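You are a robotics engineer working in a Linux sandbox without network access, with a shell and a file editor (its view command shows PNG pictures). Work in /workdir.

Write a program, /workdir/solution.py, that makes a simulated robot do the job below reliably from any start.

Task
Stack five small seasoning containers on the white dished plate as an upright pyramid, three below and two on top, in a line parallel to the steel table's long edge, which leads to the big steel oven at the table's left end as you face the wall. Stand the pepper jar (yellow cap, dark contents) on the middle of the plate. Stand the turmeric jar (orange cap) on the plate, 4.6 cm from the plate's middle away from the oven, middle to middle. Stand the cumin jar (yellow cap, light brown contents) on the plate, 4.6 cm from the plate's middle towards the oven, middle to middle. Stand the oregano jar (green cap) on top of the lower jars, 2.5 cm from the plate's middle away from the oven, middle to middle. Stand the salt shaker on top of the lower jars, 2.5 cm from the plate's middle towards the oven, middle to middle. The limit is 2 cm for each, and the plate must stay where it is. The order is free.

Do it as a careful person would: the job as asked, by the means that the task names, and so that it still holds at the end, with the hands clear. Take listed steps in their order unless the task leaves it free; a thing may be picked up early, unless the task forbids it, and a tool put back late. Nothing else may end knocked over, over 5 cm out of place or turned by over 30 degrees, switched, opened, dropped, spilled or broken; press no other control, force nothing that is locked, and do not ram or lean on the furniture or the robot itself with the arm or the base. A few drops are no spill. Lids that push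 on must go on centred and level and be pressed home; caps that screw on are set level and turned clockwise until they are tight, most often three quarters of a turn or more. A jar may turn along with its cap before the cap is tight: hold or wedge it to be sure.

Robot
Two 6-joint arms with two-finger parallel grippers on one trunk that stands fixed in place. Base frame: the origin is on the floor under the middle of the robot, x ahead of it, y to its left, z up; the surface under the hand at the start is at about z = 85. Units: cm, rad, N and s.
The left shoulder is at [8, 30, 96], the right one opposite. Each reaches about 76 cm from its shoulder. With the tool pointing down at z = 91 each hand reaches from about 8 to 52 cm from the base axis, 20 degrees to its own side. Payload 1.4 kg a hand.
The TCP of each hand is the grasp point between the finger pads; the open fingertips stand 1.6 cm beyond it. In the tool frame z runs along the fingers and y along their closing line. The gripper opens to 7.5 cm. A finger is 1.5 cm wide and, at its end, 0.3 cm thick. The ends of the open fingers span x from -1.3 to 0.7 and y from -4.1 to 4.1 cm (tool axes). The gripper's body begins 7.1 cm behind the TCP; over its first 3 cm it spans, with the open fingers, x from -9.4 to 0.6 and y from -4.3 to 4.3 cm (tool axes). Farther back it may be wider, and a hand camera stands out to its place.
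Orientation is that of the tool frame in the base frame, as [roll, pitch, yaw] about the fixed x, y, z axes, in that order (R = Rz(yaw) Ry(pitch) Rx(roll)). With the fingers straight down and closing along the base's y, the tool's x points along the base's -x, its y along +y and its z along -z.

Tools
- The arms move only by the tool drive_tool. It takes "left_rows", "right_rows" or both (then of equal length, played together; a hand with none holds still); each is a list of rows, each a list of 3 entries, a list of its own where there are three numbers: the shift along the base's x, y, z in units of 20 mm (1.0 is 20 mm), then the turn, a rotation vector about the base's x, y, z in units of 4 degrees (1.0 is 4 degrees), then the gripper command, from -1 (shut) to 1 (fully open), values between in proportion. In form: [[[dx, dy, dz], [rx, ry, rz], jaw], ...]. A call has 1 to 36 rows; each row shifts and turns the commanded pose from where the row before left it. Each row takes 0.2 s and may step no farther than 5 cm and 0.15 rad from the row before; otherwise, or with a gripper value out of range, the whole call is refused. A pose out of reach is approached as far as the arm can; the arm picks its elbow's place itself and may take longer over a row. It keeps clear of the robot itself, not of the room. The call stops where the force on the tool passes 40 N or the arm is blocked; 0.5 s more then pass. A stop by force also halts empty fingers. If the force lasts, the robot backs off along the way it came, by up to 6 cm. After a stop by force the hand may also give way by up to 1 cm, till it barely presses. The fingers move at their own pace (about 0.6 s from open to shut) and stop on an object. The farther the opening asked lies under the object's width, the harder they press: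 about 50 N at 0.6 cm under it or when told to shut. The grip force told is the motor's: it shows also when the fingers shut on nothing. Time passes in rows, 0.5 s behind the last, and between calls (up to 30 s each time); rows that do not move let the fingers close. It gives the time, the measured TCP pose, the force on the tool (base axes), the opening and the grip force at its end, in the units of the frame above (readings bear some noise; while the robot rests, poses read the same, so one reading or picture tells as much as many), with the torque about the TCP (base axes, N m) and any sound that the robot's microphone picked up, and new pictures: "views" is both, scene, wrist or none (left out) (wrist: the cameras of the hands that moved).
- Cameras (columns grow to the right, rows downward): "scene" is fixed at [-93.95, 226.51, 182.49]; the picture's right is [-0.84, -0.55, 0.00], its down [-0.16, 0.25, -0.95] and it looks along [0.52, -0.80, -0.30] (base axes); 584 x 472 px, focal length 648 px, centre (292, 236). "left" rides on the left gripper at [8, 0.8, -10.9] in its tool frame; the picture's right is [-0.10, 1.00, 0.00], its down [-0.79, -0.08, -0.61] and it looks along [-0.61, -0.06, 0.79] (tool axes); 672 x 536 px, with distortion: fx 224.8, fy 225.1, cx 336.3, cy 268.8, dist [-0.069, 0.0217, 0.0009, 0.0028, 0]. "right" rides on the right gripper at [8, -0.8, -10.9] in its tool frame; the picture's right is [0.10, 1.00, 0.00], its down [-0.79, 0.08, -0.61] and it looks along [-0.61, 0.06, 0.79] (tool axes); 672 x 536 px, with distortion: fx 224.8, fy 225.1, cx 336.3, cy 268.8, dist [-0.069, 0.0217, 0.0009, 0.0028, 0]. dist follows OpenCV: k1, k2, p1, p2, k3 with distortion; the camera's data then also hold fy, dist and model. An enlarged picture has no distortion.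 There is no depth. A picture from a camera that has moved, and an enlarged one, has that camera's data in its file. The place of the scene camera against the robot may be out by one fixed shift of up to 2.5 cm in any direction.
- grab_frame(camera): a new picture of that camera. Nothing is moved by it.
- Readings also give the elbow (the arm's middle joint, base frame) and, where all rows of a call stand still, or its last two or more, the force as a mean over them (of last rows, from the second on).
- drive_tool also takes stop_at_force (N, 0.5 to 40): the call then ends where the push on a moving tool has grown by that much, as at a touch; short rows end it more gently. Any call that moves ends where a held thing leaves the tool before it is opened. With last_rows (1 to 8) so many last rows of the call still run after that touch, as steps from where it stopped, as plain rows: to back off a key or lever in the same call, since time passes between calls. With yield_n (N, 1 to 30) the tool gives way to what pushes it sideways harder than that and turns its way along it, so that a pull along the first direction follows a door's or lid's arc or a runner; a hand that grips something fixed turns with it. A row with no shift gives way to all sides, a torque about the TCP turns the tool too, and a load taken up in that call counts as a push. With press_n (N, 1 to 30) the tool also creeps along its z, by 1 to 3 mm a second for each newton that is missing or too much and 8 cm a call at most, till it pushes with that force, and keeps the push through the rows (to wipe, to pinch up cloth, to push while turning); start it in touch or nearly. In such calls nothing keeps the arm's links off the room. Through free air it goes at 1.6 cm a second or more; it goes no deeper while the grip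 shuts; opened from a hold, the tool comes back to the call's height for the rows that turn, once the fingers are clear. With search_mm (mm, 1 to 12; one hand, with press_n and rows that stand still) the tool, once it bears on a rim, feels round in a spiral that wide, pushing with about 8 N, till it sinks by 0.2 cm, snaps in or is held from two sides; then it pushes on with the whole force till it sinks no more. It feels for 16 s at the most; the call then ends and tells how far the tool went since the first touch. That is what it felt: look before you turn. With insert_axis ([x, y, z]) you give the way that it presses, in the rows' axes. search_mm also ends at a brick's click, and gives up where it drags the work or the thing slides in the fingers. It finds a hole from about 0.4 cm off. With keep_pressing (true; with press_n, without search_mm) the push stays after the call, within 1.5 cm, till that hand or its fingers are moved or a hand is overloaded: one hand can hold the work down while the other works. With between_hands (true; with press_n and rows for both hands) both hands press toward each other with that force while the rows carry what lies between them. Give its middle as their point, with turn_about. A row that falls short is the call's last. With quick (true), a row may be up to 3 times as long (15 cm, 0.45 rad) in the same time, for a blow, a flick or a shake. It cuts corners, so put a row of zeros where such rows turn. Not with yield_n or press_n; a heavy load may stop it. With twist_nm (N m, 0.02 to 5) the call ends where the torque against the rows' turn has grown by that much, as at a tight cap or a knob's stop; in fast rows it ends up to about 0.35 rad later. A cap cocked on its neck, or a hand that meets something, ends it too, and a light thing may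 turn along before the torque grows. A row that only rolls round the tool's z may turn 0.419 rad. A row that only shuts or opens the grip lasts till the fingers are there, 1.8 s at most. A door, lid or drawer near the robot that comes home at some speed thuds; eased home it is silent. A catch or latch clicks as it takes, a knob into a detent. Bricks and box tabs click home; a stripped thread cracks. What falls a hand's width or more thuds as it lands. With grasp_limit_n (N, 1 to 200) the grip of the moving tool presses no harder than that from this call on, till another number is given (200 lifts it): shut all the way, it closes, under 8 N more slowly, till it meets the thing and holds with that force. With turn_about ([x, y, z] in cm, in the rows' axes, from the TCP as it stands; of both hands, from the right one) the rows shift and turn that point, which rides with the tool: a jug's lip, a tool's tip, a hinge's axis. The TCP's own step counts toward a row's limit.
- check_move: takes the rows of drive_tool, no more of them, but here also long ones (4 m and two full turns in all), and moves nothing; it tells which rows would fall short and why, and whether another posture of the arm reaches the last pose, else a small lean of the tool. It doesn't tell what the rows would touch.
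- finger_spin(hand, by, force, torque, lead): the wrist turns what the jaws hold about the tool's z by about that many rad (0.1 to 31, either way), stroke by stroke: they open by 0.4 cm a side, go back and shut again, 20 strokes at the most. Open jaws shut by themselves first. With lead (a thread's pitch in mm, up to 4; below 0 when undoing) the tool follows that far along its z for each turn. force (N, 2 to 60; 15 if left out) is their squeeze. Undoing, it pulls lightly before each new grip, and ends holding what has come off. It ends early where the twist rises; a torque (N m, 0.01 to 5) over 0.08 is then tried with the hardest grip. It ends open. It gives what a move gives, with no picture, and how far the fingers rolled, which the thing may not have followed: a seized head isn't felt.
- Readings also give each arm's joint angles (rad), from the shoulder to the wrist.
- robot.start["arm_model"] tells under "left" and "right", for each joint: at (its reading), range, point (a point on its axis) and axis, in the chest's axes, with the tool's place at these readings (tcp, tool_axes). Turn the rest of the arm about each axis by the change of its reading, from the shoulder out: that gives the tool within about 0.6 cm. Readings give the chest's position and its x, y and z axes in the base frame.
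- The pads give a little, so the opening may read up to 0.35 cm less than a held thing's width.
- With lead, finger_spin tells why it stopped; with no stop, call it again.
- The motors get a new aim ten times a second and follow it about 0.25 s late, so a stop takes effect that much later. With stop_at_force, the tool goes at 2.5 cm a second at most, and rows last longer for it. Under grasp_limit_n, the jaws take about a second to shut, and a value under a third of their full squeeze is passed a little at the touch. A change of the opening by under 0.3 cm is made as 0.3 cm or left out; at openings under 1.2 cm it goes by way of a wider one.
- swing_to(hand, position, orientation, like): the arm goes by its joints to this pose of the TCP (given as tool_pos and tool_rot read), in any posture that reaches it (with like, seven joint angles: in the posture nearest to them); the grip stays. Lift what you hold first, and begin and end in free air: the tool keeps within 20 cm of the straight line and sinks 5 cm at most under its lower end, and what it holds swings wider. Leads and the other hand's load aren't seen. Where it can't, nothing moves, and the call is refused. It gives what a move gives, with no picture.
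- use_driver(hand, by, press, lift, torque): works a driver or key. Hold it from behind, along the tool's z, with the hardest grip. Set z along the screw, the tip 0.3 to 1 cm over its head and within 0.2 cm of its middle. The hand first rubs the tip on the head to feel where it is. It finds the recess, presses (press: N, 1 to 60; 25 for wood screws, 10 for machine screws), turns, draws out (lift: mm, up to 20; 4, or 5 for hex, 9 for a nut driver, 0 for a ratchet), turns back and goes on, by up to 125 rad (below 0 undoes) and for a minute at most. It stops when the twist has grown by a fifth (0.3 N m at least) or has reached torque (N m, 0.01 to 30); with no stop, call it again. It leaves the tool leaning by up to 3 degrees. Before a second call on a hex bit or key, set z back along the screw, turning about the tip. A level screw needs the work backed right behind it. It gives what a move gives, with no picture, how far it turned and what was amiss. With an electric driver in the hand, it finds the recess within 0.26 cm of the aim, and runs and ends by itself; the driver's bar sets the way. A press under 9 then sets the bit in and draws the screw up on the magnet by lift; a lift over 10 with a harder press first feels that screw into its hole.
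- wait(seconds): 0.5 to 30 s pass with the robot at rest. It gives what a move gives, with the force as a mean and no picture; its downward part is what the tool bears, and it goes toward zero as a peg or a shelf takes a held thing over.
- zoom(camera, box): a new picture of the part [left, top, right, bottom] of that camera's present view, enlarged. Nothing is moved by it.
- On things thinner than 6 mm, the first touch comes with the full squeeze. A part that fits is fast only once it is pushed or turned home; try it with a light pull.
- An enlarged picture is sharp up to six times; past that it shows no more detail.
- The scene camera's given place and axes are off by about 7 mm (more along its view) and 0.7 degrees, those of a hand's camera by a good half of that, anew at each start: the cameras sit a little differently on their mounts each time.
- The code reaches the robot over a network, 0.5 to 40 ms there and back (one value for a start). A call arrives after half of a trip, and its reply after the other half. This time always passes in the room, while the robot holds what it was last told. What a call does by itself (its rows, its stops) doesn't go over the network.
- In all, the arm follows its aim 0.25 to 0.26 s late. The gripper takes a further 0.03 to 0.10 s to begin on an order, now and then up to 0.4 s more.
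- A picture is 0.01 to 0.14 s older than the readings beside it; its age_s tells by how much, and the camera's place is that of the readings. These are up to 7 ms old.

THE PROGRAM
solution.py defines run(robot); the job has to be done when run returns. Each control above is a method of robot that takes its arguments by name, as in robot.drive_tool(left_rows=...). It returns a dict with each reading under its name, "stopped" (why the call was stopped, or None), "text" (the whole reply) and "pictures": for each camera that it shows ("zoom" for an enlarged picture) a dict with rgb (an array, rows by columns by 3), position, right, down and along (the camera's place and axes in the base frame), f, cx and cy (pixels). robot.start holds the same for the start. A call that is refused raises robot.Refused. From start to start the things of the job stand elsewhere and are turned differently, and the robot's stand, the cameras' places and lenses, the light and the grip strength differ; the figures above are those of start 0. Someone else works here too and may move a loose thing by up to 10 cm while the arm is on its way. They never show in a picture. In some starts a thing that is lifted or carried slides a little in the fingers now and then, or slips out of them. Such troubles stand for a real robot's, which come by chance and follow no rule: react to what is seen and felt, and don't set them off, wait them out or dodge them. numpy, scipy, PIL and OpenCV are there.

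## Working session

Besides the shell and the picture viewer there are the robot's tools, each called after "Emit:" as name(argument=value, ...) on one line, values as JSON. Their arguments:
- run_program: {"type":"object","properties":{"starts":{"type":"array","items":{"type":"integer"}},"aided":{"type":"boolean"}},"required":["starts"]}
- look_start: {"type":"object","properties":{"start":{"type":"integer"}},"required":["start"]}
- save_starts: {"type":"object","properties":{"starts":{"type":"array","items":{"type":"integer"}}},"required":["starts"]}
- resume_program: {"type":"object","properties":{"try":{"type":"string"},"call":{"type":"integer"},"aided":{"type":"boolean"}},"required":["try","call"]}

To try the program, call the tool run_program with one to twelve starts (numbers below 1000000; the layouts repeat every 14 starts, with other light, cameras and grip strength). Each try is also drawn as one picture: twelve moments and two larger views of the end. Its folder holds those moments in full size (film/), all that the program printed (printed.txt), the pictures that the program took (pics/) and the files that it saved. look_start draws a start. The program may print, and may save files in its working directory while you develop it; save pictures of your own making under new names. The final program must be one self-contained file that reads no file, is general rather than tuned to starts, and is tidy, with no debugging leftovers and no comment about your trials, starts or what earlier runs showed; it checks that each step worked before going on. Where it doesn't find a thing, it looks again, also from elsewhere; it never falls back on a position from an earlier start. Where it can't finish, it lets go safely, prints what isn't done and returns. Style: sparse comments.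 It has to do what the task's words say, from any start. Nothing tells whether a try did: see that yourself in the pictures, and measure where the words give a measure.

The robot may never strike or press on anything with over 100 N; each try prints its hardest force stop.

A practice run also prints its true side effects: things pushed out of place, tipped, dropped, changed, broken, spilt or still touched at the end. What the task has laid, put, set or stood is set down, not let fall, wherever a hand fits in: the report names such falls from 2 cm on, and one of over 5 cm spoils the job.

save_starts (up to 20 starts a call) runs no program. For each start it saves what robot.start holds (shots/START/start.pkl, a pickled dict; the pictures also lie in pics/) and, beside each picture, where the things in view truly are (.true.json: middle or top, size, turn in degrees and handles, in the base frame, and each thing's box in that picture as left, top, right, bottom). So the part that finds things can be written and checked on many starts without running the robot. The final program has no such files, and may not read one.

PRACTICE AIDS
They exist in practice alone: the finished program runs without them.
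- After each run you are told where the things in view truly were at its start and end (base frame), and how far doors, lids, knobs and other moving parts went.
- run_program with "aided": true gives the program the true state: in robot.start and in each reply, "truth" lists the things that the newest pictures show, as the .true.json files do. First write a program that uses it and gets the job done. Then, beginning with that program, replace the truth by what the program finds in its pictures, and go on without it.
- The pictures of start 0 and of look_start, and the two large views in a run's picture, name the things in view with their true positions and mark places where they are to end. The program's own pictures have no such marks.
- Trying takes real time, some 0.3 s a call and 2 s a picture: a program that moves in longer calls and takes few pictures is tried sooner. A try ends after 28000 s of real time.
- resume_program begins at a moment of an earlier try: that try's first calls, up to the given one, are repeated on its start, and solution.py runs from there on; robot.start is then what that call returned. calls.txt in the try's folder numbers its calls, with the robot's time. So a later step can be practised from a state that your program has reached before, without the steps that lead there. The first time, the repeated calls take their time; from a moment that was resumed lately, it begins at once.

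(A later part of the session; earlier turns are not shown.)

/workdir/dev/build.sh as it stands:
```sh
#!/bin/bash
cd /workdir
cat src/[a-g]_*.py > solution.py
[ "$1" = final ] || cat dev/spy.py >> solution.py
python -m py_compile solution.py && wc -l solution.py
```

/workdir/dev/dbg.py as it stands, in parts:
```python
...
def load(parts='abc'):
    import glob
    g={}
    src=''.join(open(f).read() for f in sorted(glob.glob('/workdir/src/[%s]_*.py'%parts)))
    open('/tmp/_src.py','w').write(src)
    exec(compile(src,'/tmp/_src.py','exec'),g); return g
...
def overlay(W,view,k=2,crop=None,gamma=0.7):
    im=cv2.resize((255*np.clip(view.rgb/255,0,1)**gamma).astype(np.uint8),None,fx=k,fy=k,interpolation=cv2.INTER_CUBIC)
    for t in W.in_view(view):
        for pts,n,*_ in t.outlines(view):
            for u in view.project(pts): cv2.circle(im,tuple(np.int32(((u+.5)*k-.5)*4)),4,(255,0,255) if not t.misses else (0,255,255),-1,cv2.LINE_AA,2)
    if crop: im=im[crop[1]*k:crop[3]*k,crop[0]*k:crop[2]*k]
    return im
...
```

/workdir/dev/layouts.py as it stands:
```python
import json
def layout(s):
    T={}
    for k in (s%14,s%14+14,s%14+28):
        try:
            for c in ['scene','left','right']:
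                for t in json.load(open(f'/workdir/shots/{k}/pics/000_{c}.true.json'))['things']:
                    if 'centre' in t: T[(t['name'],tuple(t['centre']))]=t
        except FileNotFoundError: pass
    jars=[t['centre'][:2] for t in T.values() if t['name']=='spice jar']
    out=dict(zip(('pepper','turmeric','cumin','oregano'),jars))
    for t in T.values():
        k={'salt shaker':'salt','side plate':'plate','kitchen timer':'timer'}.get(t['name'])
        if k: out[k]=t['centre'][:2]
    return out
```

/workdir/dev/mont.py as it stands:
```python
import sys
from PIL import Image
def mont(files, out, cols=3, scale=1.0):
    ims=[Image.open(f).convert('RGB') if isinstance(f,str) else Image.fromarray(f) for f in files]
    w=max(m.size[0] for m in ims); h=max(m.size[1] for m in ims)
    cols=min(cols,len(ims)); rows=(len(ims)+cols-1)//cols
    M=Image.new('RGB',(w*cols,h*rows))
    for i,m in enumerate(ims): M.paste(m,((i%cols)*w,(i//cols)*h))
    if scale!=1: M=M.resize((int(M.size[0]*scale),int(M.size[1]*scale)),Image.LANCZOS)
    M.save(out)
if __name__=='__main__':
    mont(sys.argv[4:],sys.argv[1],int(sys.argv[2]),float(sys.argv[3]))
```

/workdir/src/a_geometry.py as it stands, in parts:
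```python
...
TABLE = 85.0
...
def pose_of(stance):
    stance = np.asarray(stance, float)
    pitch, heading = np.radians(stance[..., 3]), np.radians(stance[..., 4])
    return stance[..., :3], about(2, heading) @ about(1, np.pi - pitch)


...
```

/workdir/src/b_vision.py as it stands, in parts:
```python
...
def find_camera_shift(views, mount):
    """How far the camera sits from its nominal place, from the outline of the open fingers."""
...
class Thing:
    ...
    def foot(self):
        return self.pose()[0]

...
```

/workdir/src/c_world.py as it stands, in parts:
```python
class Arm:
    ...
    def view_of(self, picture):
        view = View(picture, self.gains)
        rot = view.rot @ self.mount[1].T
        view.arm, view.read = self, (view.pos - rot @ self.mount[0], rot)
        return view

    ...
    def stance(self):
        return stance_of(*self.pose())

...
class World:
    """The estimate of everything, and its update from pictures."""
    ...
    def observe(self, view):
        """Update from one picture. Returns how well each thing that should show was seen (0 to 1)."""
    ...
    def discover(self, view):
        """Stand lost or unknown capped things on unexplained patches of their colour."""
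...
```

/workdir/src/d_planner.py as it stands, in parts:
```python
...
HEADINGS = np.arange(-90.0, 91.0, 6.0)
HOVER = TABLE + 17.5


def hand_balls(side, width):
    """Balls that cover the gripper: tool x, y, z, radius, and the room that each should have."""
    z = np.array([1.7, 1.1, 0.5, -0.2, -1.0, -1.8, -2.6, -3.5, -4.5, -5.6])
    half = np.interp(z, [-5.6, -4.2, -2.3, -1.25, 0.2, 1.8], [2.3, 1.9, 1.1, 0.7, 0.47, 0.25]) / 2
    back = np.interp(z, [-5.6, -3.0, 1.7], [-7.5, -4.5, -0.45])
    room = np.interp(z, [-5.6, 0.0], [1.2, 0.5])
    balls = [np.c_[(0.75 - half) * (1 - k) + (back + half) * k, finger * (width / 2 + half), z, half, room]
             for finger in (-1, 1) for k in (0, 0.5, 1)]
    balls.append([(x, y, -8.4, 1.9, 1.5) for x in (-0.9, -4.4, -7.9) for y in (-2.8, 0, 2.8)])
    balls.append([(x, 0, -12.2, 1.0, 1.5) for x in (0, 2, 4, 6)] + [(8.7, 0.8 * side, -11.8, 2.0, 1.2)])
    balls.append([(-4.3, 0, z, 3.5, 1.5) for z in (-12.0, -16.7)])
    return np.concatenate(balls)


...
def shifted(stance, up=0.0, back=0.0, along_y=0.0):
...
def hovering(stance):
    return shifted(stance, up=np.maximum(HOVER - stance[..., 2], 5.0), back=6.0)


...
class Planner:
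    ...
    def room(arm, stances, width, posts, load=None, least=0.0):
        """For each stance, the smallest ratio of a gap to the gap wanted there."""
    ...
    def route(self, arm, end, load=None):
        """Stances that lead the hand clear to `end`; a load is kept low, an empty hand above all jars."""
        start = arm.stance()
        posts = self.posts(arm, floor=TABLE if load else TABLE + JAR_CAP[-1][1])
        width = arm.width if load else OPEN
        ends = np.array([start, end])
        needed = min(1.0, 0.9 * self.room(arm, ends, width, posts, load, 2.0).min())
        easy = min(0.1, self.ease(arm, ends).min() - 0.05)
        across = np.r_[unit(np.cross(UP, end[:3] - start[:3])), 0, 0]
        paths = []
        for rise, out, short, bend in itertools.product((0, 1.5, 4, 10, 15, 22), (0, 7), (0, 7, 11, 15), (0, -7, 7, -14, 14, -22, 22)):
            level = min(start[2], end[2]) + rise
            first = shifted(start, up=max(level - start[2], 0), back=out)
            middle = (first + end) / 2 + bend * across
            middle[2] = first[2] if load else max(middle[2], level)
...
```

```bash
cd /workdir && python - <<'E'
p='src/d_planner.py'; s=open(p).read()
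s=s.replace('''    return shifted(stance, up=np.maximum(HOVER - stance[..., 2], 5.0), back=6.0)''','''    """A stance behind and above, with the fingers and the camera over all jars on the table."""
    camera_drop = -pose_of(stance)[1][..., 2, :] @ CAMERA
    height = np.maximum(HOVER, HOVER - 3.3 + camera_drop)
    return shifted(stance, up=np.maximum(height - stance[..., 2], 5.0), back=6.0)''')
s=s.replace("HOVER = TABLE + 17.5\n","HOVER = TABLE + 17.5\nCAMERA = np.array([8.7, 0.0, -11.8])\n")
s=s.replace("[(8.7, 0.8 * side, -11.8, 2.0, 1.2)]","[(*CAMERA + [0, 0.8 * side, 0], 2.0, 1.2)]")
s=s.replace("needed = min(1.0, 0.9 * self.room(arm, ends, width, posts, load, 2.0).min())","needed = min(1.0, self.room(arm, ends, width, posts, load, 2.0).min() - 0.08)")
open(p,'w').write(s)
E
python dev/t13.py | egrep "^(0|1|4|12) "; dev/build.sh
```

```text
0 pep l 1.33 p51 -36>-6 w7.1/5.9 z2,3 n5 | tur r 0.71 p71 24>54 w7.1/5.3 z2,3 n5 | cum l 0.99 p43 12>-54 w7.1/5.9 z2,3 n5 | sal l 1.36 p51 18>0 w6.5/5.3 z2,13 n4 | ore l 1.17 p43 -24>-42 w7.1/5.9 z4,13 n4 0.7
1 pep l 1.31 p51 -48>-18 w7.1/5.9 z2,3 n5 | tur r 0.82 p75 6>78 w7.1/5.9 z2,3 n5 | cum l 1.14 p59 12>-66 w7.1/5.9 z2,3 n5 | sal l 1.38 p51 0>-12 w6.5/5.3 z2,13 n4 | ore l 1.13 p55 -36>-18 w7.1/5.9 z4,13 n4 0.7
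4 pep r 1.28 p67 6>30 w7.1/5.9 z2,3 n4 | tur r 0.98 p75 6>60 w7.1/5.9 z2,3 n4 | cum l 1.09 p75 -6>-66 w7.1/5.9 z2,3 n5 | sal l 1.13 p67 0>-18 w6.5/5.3 z2,13 n4 | ore r 0.86 p75 12>30 w7.1/5.3 z4,13 n4 0.5
12 pep l 1.33 p51 -36>-6 w7.1/5.9 z2,3 n5 | tur r 0.95 p75 36>60 w7.1/5.9 z2,3 n4 | cum l 1.04 p59 18>-60 w7.1/5.9 z2,3 n5 | sal l 1.34 p51 30>0 w6.5/5.3 z2,13 n4 | ore l 1.13 p63 0>-12 w7.1/5.9 z3,13 n4 0.7
1315 solution.py
```

Emit:
run_program(starts=[0,4,6,8], aided=true)

```text
start 0: the program ran to its end; ended at 287 s after 226 calls; force stops 0; side effects: none; picture: runs/009_start0/film.png
truly, at the start (base frame, cm): spice jar middle [44.0, 4.5, 90.0], turned -90.0 degrees; side plate middle [53.3, 25.6, 86.0], turned -90.0 degrees; spice jar middle [59.0, -4.0, 90.0], turned 7.0 degrees; spice jar middle [62.8, 40.6, 90.0], turned -97.0 degrees; spice jar middle [51.2, 8.2, 90.0], turned -87.0 degrees; steel table top top [56.6, 45.0, 85.0], turned -90.0 degrees; salt shaker middle [42.5, 43.3, 89.4], turned 77.0 degrees; lid middle [51.2, 8.2, 94.4], turned -87.0 degrees; lid middle [62.8, 40.6, 94.4], turned -97.0 degrees; lid middle [44.0, 4.5, 94.4], turned -90.0 degrees; dial middle [68.0, 22.5, 89.8], turned to 0.0 degrees (shut 0.0, open 355.0); kitchen timer middle [68.0, 22.5, 86.7], turned -90.0 degrees; box lid middle [67.6, 33.0, 72.0], turned -90.0 degrees; lid middle [59.0, -4.0, 94.4], turned 7.0 degrees; box lid middle [67.6, -11.0, 72.0], turned -90.0 degrees
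truly, at the end (base frame, cm): spice jar middle [53.4, 25.8, 90.6], turned -60.0 degrees; side plate middle [53.3, 25.6, 86.0], turned -90.0 degrees; spice jar middle [53.4, 21.3, 90.6], turned 83.0 degrees; spice jar middle [53.6, 30.6, 90.6], turned -163.0 degrees; spice jar middle [53.7, 23.3, 101.0], turned -111.0 degrees; steel table top top [56.6, 45.0, 85.0], turned -90.0 degrees; salt shaker middle [53.6, 28.2, 100.4], turned 53.0 degrees; lid middle [53.7, 23.3, 105.4], turned -111.0 degrees; lid middle [53.6, 30.6, 95.1], turned -163.0 degrees; lid middle [53.4, 25.8, 95.1], turned -60.0 degrees; lid middle [53.4, 21.3, 95.1], turned 83.0 degrees; dial middle [68.0, 22.5, 89.8], turned to 0.0 degrees (shut 0.0, open 355.0); kitchen timer middle [68.0, 22.5, 86.7], turned -90.0 degrees
truly, parts that move: dial turns from 0 (shut) to 355 (open) degrees: 0 at the start, 0 to 0 on the way, 0 at the end

start 4: the program ran to its end; ended at 426 s after 282 calls; force stops 0; side effects: none; picture: runs/009_start4/film.png
truly, at the start (base frame, cm): spice jar middle [50.1, -23.4, 90.0], turned -7.0 degrees; side plate middle [66.5, 3.7, 86.0], turned -90.0 degrees; spice jar middle [61.0, -23.0, 90.0], turned -90.0 degrees; spice jar middle [65.0, 21.5, 90.0], turned -91.0 degrees; spice jar middle [70.1, -18.1, 90.0], turned -180.0 degrees; steel table top top [51.6, 45.0, 85.0], turned -90.0 degrees; salt shaker middle [67.7, 30.3, 89.4], turned 15.0 degrees; lid middle [65.0, 21.5, 94.4], turned -91.0 degrees; lid middle [61.0, -23.0, 94.4], turned -90.0 degrees; lid middle [70.1, -18.1, 94.4], turned -180.0 degrees
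truly, at the end (base frame, cm): spice jar middle [66.7, 3.9, 90.6], turned 17.0 degrees; side plate middle [66.5, 3.7, 86.0], turned -90.0 degrees; spice jar middle [66.7, -1.1, 90.6], turned -36.0 degrees; spice jar middle [67.0, 8.7, 90.6], turned -145.0 degrees; spice jar middle [65.5, -1.4, 101.0], turned -166.0 degrees; steel table top top [51.6, 45.0, 85.0], turned -90.0 degrees; salt shaker middle [66.6, 6.4, 100.4], turned -3.0 degrees; lid middle [65.5, -1.4, 105.4], turned -166.0 degrees; lid middle [67.0, 8.7, 95.1], turned -145.0 degrees; lid middle [66.7, 3.9, 95.1], turned 17.0 degrees; lid middle [66.7, -1.1, 95.1], turned -36.0 degrees; dial middle [81.0, 5.0, 89.8], turned to 0.0 degrees (shut 0.0, open 355.0); kitchen timer middle [81.0, 5.0, 86.7], turned -90.0 degrees
truly, parts that move: dial turns from 0 (shut) to 355 (open) degrees: 0 at the start, 0 to 0 on the way, 0 at the end
the oregano is not seen in the hand
Traceback (most recent call last):
  File "solution.py", line 1309, in run
    try: _run(SPY)
         ~~~~^^^^^
  File "solution.py", line 1237, in run
    Job(robot).work()
    ~~~~~~~~~~~~~~~^^
  File "solution.py", line 1217, in work
    self.search(1)
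    ~~~~~~~~~~~^^^
  File "solution.py", line 1272, in g
    r = f(self, *a, **k)
  File "solution.py", line 1125, in search
    raise Trouble('not found: ' + ', '.join(missing))
<run_path>.Trouble: not found: oregano

start 6: the program ran to its end; ended at 272 s after 208 calls; force stops 0; side effects: none; picture: runs/009_start6/film.png
truly, at the start (base frame, cm): spice jar middle [51.4, -22.4, 90.0], turned -90.0 degrees; side plate middle [56.6, 1.5, 86.0], turned -90.0 degrees; spice jar middle [64.0, -38.2, 90.0], turned 94.0 degrees; spice jar middle [49.9, 17.5, 90.0], turned -88.0 degrees; spice jar middle [67.3, -26.9, 90.0], turned -79.0 degrees; salt shaker middle [57.2, 26.5, 89.4], turned -19.0 degrees; lid middle [51.4, -22.4, 94.4], turned -90.0 degrees; lid middle [49.9, 17.5, 94.4], turned -88.0 degrees; lid middle [64.0, -38.2, 94.4], turned 94.0 degrees; lid middle [67.3, -26.9, 94.4], turned -79.0 degrees
truly, at the end (base frame, cm): spice jar middle [57.1, 1.6, 90.6], turned -72.0 degrees; side plate middle [56.6, 1.5, 86.0], turned -90.0 degrees; spice jar middle [57.4, -3.1, 90.6], turned 178.0 degrees; spice jar middle [57.3, 6.3, 90.6], turned -142.0 degrees; spice jar middle [57.5, -0.9, 101.0], turned -13.0 degrees; steel table top top [61.6, 40.0, 85.0], turned -90.0 degrees; salt shaker middle [57.2, 4.0, 100.4], turned -38.0 degrees; lid middle [57.3, 6.3, 95.1], turned -142.0 degrees; lid middle [57.5, -0.9, 105.4], turned -13.0 degrees; lid middle [57.4, -3.1, 95.1], turned 178.0 degrees
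truly, parts that move: dial turns from 0 (shut) to 355 (open) degrees: 0 at the start, 0 to 0 on the way, 0 at the end

start 8: the program ran to its end; ended at 67 s after 36 calls; force stops 0; side effects: none; picture: runs/009_start8/film.png
truly, at the start (base frame, cm): spice jar middle [43.6, -38.0, 90.0], turned 94.0 degrees; side plate middle [51.2, -17.3, 86.0], turned -90.0 degrees; spice jar middle [53.8, -42.3, 90.0], turned 93.0 degrees; spice jar middle [53.5, 8.2, 90.0], turned 92.0 degrees; spice jar middle [66.5, -31.4, 90.0], turned -144.0 degrees; salt shaker middle [47.8, 1.4, 89.4], turned -90.0 degrees; lid middle [53.5, 8.2, 94.4], turned 92.0 degrees; lid middle [43.6, -38.0, 94.4], turned 94.0 degrees; lid middle [53.8, -42.3, 94.4], turned 93.0 degrees
truly, at the end (base frame, cm): spice jar middle [43.6, -38.0, 90.0], turned 94.0 degrees; side plate middle [51.2, -17.3, 86.0], turned -90.0 degrees; spice jar middle [53.8, -42.3, 90.0], turned 93.0 degrees; spice jar middle [53.5, 8.2, 90.0], turned 92.0 degrees; spice jar middle [66.5, -31.4, 90.0], turned -144.0 degrees; steel table top top [56.6, 40.0, 85.0], turned -90.0 degrees; salt shaker middle [47.8, 1.4, 89.4], turned -90.0 degrees; lid middle [53.5, 8.2, 94.4], turned 92.0 degrees; lid middle [43.6, -38.0, 94.4], turned 94.0 degrees; lid middle [66.5, -31.4, 94.4], turned -144.0 degrees; dial middle [68.0, -18.5, 89.8], turned to 0.0 degrees (shut 0.0, open 355.0); lid middle [53.8, -42.3, 94.4], turned 93.0 degrees; kitchen timer middle [68.0, -18.5, 86.7], turned -90.0 degrees
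truly, parts that move: dial turns from 0 (shut) to 355 (open) degrees: 0 at the start, 0 to 0 on the way, 0 at the end
Traceback (most recent call last):
  File "solution.py", line 1309, in run
    try: _run(SPY)
         ~~~~^^^^^
  File "solution.py", line 1237, in run
    Job(robot).work()
    ~~~~~~~~~~~~~~~^^
  File "solution.py", line 1214, in work
    self.search(3)
    ~~~~~~~~~~~^^^
  File "solution.py", line 1272, in g
    r = f(self, *a, **k)
  File "solution.py", line 1125, in search
    raise Trouble('not found: ' + ', '.join(missing))
<run_path>.Trouble: not found: cumin, salt, plate
```

```bash
cd /workdir; grep -v "  drive" runs/009_start8/notes.txt | cut -c1-230 | head -34; echo; grep -n "oregano" runs/009_start4/notes.txt | head
```

```text
grep: runs/009_start8/notes.txt: No such file or directory
grep: runs/009_start4/notes.txt: No such file or directory
```

```bash
cd /workdir && awk '/transfer \(oregano/{f=1} f' runs/009_start4/notes.txt | cut -c1-220 | head -48
```

```text
awk: fatal: cannot open file `runs/009_start4/notes.txt' for reading: No such file or directory
```

```bash
cd /workdir && ls -la runs/009_start8 runs/009_start4 runs/006_start10; tail -12 solution.py
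```

```text
runs/006_start10:
total 1588
drwxr-xr-x  4 agent agent    4096 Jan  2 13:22 .
drwxr-xr-x 14 agent agent    4096 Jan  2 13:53 ..
-rw-r--r--  1 agent agent    2862 Jan  1  1970 calls.txt
drwxr-xr-x  2 agent agent    4096 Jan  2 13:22 film
-rw-r--r--  1 agent agent 1028672 Jan  1  1970 film.png
-rw-r--r--  1 agent agent  564135 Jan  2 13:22 log.pkl
drwxr-xr-x  2 agent agent    4096 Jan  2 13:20 pics
-rw-r--r--  1 agent agent       0 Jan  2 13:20 printed.txt
-rw-r--r--  1 agent agent    6057 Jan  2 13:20 solution.py

runs/009_start4:
total 1148
drwxr-xr-x  4 agent agent    4096 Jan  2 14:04 .
drwxr-xr-x 14 agent agent    4096 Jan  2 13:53 ..
-rw-r--r--  1 agent agent    6169 Jan  1  1970 calls.txt
drwxr-xr-x  2 agent agent    4096 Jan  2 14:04 film
-rw-r--r--  1 agent agent 1071599 Jan  1  1970 film.png
drwxr-xr-x  2 agent agent   12288 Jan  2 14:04 pics
-rw-r--r--  1 agent agent     512 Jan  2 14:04 printed.txt
-rw-r--r--  1 agent agent   63608 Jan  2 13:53 solution.py

runs/009_start8:
total 944
drwxr-xr-x  4 agent agent   4096 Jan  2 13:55 .
drwxr-xr-x 14 agent agent   4096 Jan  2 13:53 ..
-rw-r--r--  1 agent agent    741 Jan  1  1970 calls.txt
drwxr-xr-x  2 agent agent   4096 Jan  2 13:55 film
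-rw-r--r--  1 agent agent 874500 Jan  1  1970 film.png
drwxr-xr-x  2 agent agent   4096 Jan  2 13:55 pics
-rw-r--r--  1 agent agent    487 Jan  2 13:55 printed.txt
-rw-r--r--  1 agent agent  63608 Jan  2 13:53 solution.py
Job.drive = drive
_run = run
def run(robot):
    global SPY
    SPY = Spy(robot); t0 = time.process_time()
    try: _run(SPY)
    except Exception:
        note(traceback.format_exc()); print(traceback.format_exc()[-600:])
    note('cpu', time.process_time() - t0)
    if not getattr(robot, 'replay', False):
        open('notes.txt', 'w').write('\n'.join(LOG['notes']))
        pickle.dump(LOG, open('log.pkl', 'wb'))
```

```bash
cd /workdir && sed -i "s/if not getattr(robot, 'replay', False):/if 'REPLAY' not in globals():/" dev/spy.py && cd runs/009_start8/pics && ls *.png | tr '\n' ' ' && python /workdir/dev/mont.py /tmp/m.png 3 0.9 $(ls *.png | sed -n '5p;7,11p') && cd ../../009_start4/pics && ls *.png | tail -30 | tr '\n' ' '
```

```text
000_left.png 000_right.png 000_scene.png 002_left.png 005_left.png 007_right.png 010_right.png 011_left.png 013_right.png 015_left.png 018_right.png 020_left.png 023_right.png 025_left.png 028_right.png 031_left.png 033_right.png 036_left.png 038_right.png 041_left.png 045_right.png 222_zoom.png 225_left.png 226_zoom.png 229_left.png 230_zoom.png 235_right.png 239_right.png 244_right.png 249_left.png 252_right.png 257_right.png 261_right.png 267_right.png 270_right.png 276_right.png 277_zoom.png 282_left.png 287_right.png 289_left.png 292_right.png 295_left.png 298_right.png 300_left.png 302_right.png 304_left.png 309_right.png 311_left.png 314_right.png 317_left.png 321_right.png 
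```

View /tmp/m.png

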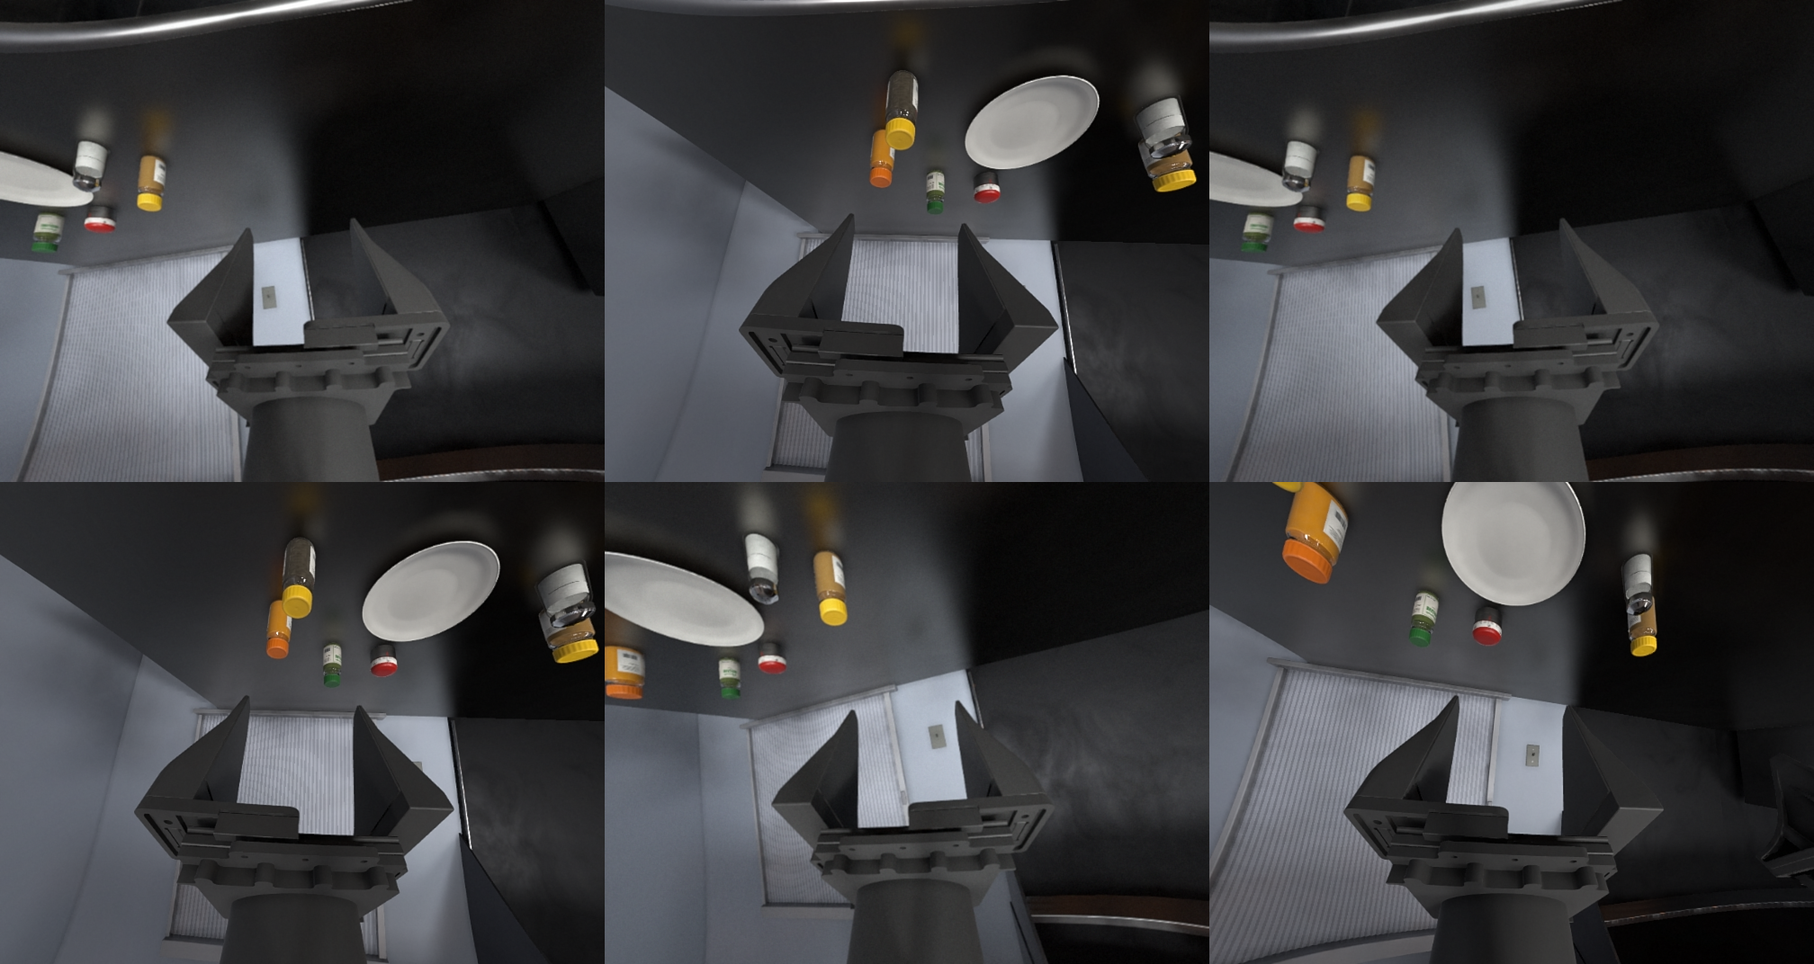

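```bash
cd /workdir && cat >> dev/dbg.py <<'E'
import glob, os
from PIL import Image
def pictures(run):
    out=[]
    for f in sorted(glob.glob(run+'/pics/*.png')):
        n,cam=os.path.basename(f)[:-4].split('_')
        d=json.load(open(f[:-4]+'.json')); d['file']=f; out.append((int(n),cam,d))
    return out
def rgb(d): return {**d,'rgb':np.array(Image.open(d['file']).convert('RGB'))}
def start_of(s): return pickle.load(open(f'/workdir/shots/{s}/start.pkl','rb'))
def errl(W,s):
    from layouts import layout
    L=layout(s); out=[]
    for t in W.things:
        if not t.known: out.append(t.name[:3]+' ?'); continue
        c=[np.array(L[k])-t.foot[:2] for k in (('pepper','cumin') if t.colour=='yellow' else (t.name,)) if k in L]
        out.append(t.name[:3]+('!' if t.misses else ' ')+('%5.2f %5.2f'%tuple(-min(c,key=np.linalg.norm)) if c else ' -'))
    return ' | '.join(out)
E
cat > dev/t17.py <<'E'
import sys; sys.path.insert(0,'/workdir/dev')
from dbg import *
s=8; P=[p for p in pictures(f'runs/009_start{s}') if p[1]!='scene']; W=World(start_of(s)); arms={a.hand:a for a in W.arms}
for h,a in arms.items():
    vs=[a.view_of(rgb(d)) for n,c,d in P if c==h][:3]; a.camera_shift=find_camera_shift(vs,a.mount); a.read=vs[2].read; print(a.camera_shift)
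ims=[]
for n,c,d in P[6:12]:
    a=arms[c]; v=a.view_of(rgb(d)); r=W.observe(v); print(n,c,errl(W,s),{t.name[:3]:round(float(x),1) for t,x in r.items()})
    new=W.discover(v)
    if new: r=W.observe(v); print('   +',[t.name for t in new],errl(W,s),{t.name[:3]:round(float(x),1) for t,x in r.items()})
    print('      ',np.degrees(W.state[a.index][:6]),{k:[(np.round(b[0]),b[1]) for b in x] for k,x in v.found.items()})
    ims.append(overlay(W,v,1))
mont(ims,'/tmp/m.png',3,.9)
E
python dev/t17.py 2>&1 | sed 's/array//g; s/np.int32//g'
```

```text
[0.58 0.34 0.07]
[-0.19  0.02  0.71]
11 left pep ? | cum ? | tur ? | ore ? | sal ? | tim ? | pla ? {}
   + ['pepper', 'oregano', 'timer'] pep  5.45 -2.25 | cum ? | tur ? | ore 26.96 -29.11 | sal ? | tim  - | pla ? {'pep': 0.6, 'ore': 0.4, 'tim': 0.5}
       [-0.21  0.91  0.79 -1.69 -0.24 -0.22] {'yellow': [(([166., 224.]), (461))], 'orange': [], 'green': [(([ 49., 274.]), (220))], 'red': [(([110., 253.]), (224))]}
13 right pep  4.47 -2.77 | cum ? | tur ? | ore!24.95 -30.15 | sal ? | tim! - | pla ? {'pep': 1.0, 'ore': 0.0, 'tim': 0.1}
   + ['cumin', 'turmeric', 'oregano', 'timer'] pep  4.36 -2.80 | cum  2.90 -2.02 | tur  4.05 -2.74 | ore  6.02 -2.83 | sal ? | tim  - | pla ? {'pep': 0.9, 'cum': 1.0, 'tur': 1.0, 'ore': 0.4, 'tim': 1.0}
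       [-0.63  0.58 -0.12 -2.75 -2.13  3.49] {'yellow': [(([330., 132.]), (1068)), (([640., 188.]), (1001))], 'orange': [(([308., 182.]), (535))], 'green': [(([369., 220.]), (197))], 'red': [(([427., 208.]), (307))]}
15 left pep! 4.36 -2.80 | cum  2.90 -2.02 | tur! 4.05 -2.74 | ore! 6.02 -2.83 | sal ? | tim! - | pla ? {'pep': 0.0, 'tur': 0.0, 'ore': 0.0, 'tim': 0.0}
   + ['pepper', 'oregano', 'timer'] pep!-0.34 -2.19 | cum  2.82 -2.07 | tur! 3.98 -2.77 | ore! 9.86 -14.34 | sal ? | tim  - | pla ? {'tim': 1.0, 'pep': 0.3, 'tur': 0.0, 'ore': 0.3}
       [ 0.24  0.86  0.7  -0.94 -1.49  1.28] {'yellow': [(([254., 144.]), (788))], 'orange': [(([ 21., 232.]), (606))], 'green': [(([139., 234.]), (182))], 'red': [(([186., 206.]), (273))]}
18 right pep  4.52  0.22 | cum  3.21 -2.36 | tur! 4.37 -2.82 | ore  3.67 -0.68 | sal ? | tim! - | pla ? {'pep': 0.8, 'ore': 0.9, 'tur': 0.0, 'tim': 0.0}
   + ['turmeric', 'timer'] pep  4.13 -0.23 | cum  3.08 -2.42 | tur  2.10 -0.11 | ore  3.52 -0.88 | sal ? | tim  - | pla ? {'pep': 0.9, 'tur': 0.7, 'ore': 0.8, 'tim': 1.0}
       [-2.23  1.46 -0.13 -2.57  0.14  1.24] {'yellow': [(([483., 182.]), (615)), (([90.,  4.]), (259))], 'orange': [(([108.,  86.]), (1856))], 'green': [(([234., 172.]), (365))], 'red': [(([308., 171.]), (452))]}
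20 left pep! 4.13 -0.23 | cum! 3.08 -2.42 | tur! 2.10 -0.11 | ore! 3.52 -0.88 | sal ? | tim! - | pla ? {'pep': 0.0, 'cum': 0.0, 'tur': 0.2, 'ore': 0.2, 'tim': 0.0}
   + ['pepper', 'cumin', 'oregano', 'timer'] pep  2.73 -3.69 | cum 10.26 -36.60 | tur! 2.10 -0.08 | ore 22.91 -39.76 | sal ? | tim  - | pla ? {'pep': 0.4, 'cum': 0.5, 'ore': 0.5, 'tim': 0.8, 'tur': 0.1}
       [-0.04  0.51  0.93 -0.66 -1.32  1.17] {'yellow': [(([253., 191.]), (270)), (([131., 232.]), (104))], 'orange': [(([165., 236.]), (80))], 'green': [(([216., 232.]), (50))], 'red': [(([240., 213.]), (78))]}
23 right pep  2.98 -3.73 | cum 10.51 -36.60 | tur! 1.84  0.03 | ore!23.27 -39.88 | sal ? | tim! - | pla ? {'pep': 1.0, 'tur': 0.1, 'ore': 0.0, 'tim': 0.1}
   + ['turmeric', 'oregano', 'timer'] pep  2.77 -3.78 | cum 10.18 -36.67 | tur  0.74 -2.83 | ore  2.44 -3.24 | sal ? | tim  - | pla ? {'pep': 1.0, 'tur': 1.0, 'ore': 1.0, 'tim': 1.0}
       [-1.48  1.36  0.12 -1.49 -1.11  2.8 ] {'yellow': [(([258.,  61.]), (2312)), (([443., 191.]), (241))], 'orange': [(([194., 108.]), (1293))], 'green': [(([259., 168.]), (187))], 'red': [(([315., 167.]), (249))]}
```

```bash
cd /workdir/runs/009_start4/pics && python /workdir/dev/mont.py /tmp/m.png 3 0.9 244_right.png 261_right.png 270_right.png 276_right.png 277_zoom.png 287_right.png; awk '$1>=205 && $1<=252{printf "%s:%s:%s ", $1,$2,substr($4,1,1)}' ../calls.txt
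```

```text
205:274.5:d 206:279.0:d 207:279.0:g 208:281.4:d 209:282.4:d 210:283.3:d 211:284.2:d 212:284.2:g 213:286.5:d 214:288.2:d 215:289.8:d 216:293.1:d 217:293.1:g 218:297.8:d 219:297.8:g 220:301.4:d 221:303.5:d 222:305.6:d 223:310.2:d 224:310.2:g 225:311.3:d 226:315.6:d 227:315.6:g 228:318.1:d 229:319.0:d 230:319.9:d 231:320.9:d 232:321.9:d 233:321.9:g 234:324.4:d 235:326.1:d 236:326.1:g 237:328.1:d 238:331.4:d 239:334.1:d 240:336.7:d 241:336.7:g 242:336.9:z 243:338.9:d 244:339.8:d 245:342.0:d 246:344.1:d 247:344.1:g 248:352.2:d 249:357.1:d 250:358.6:d 251:358.6:g 252:361.7:d 
```

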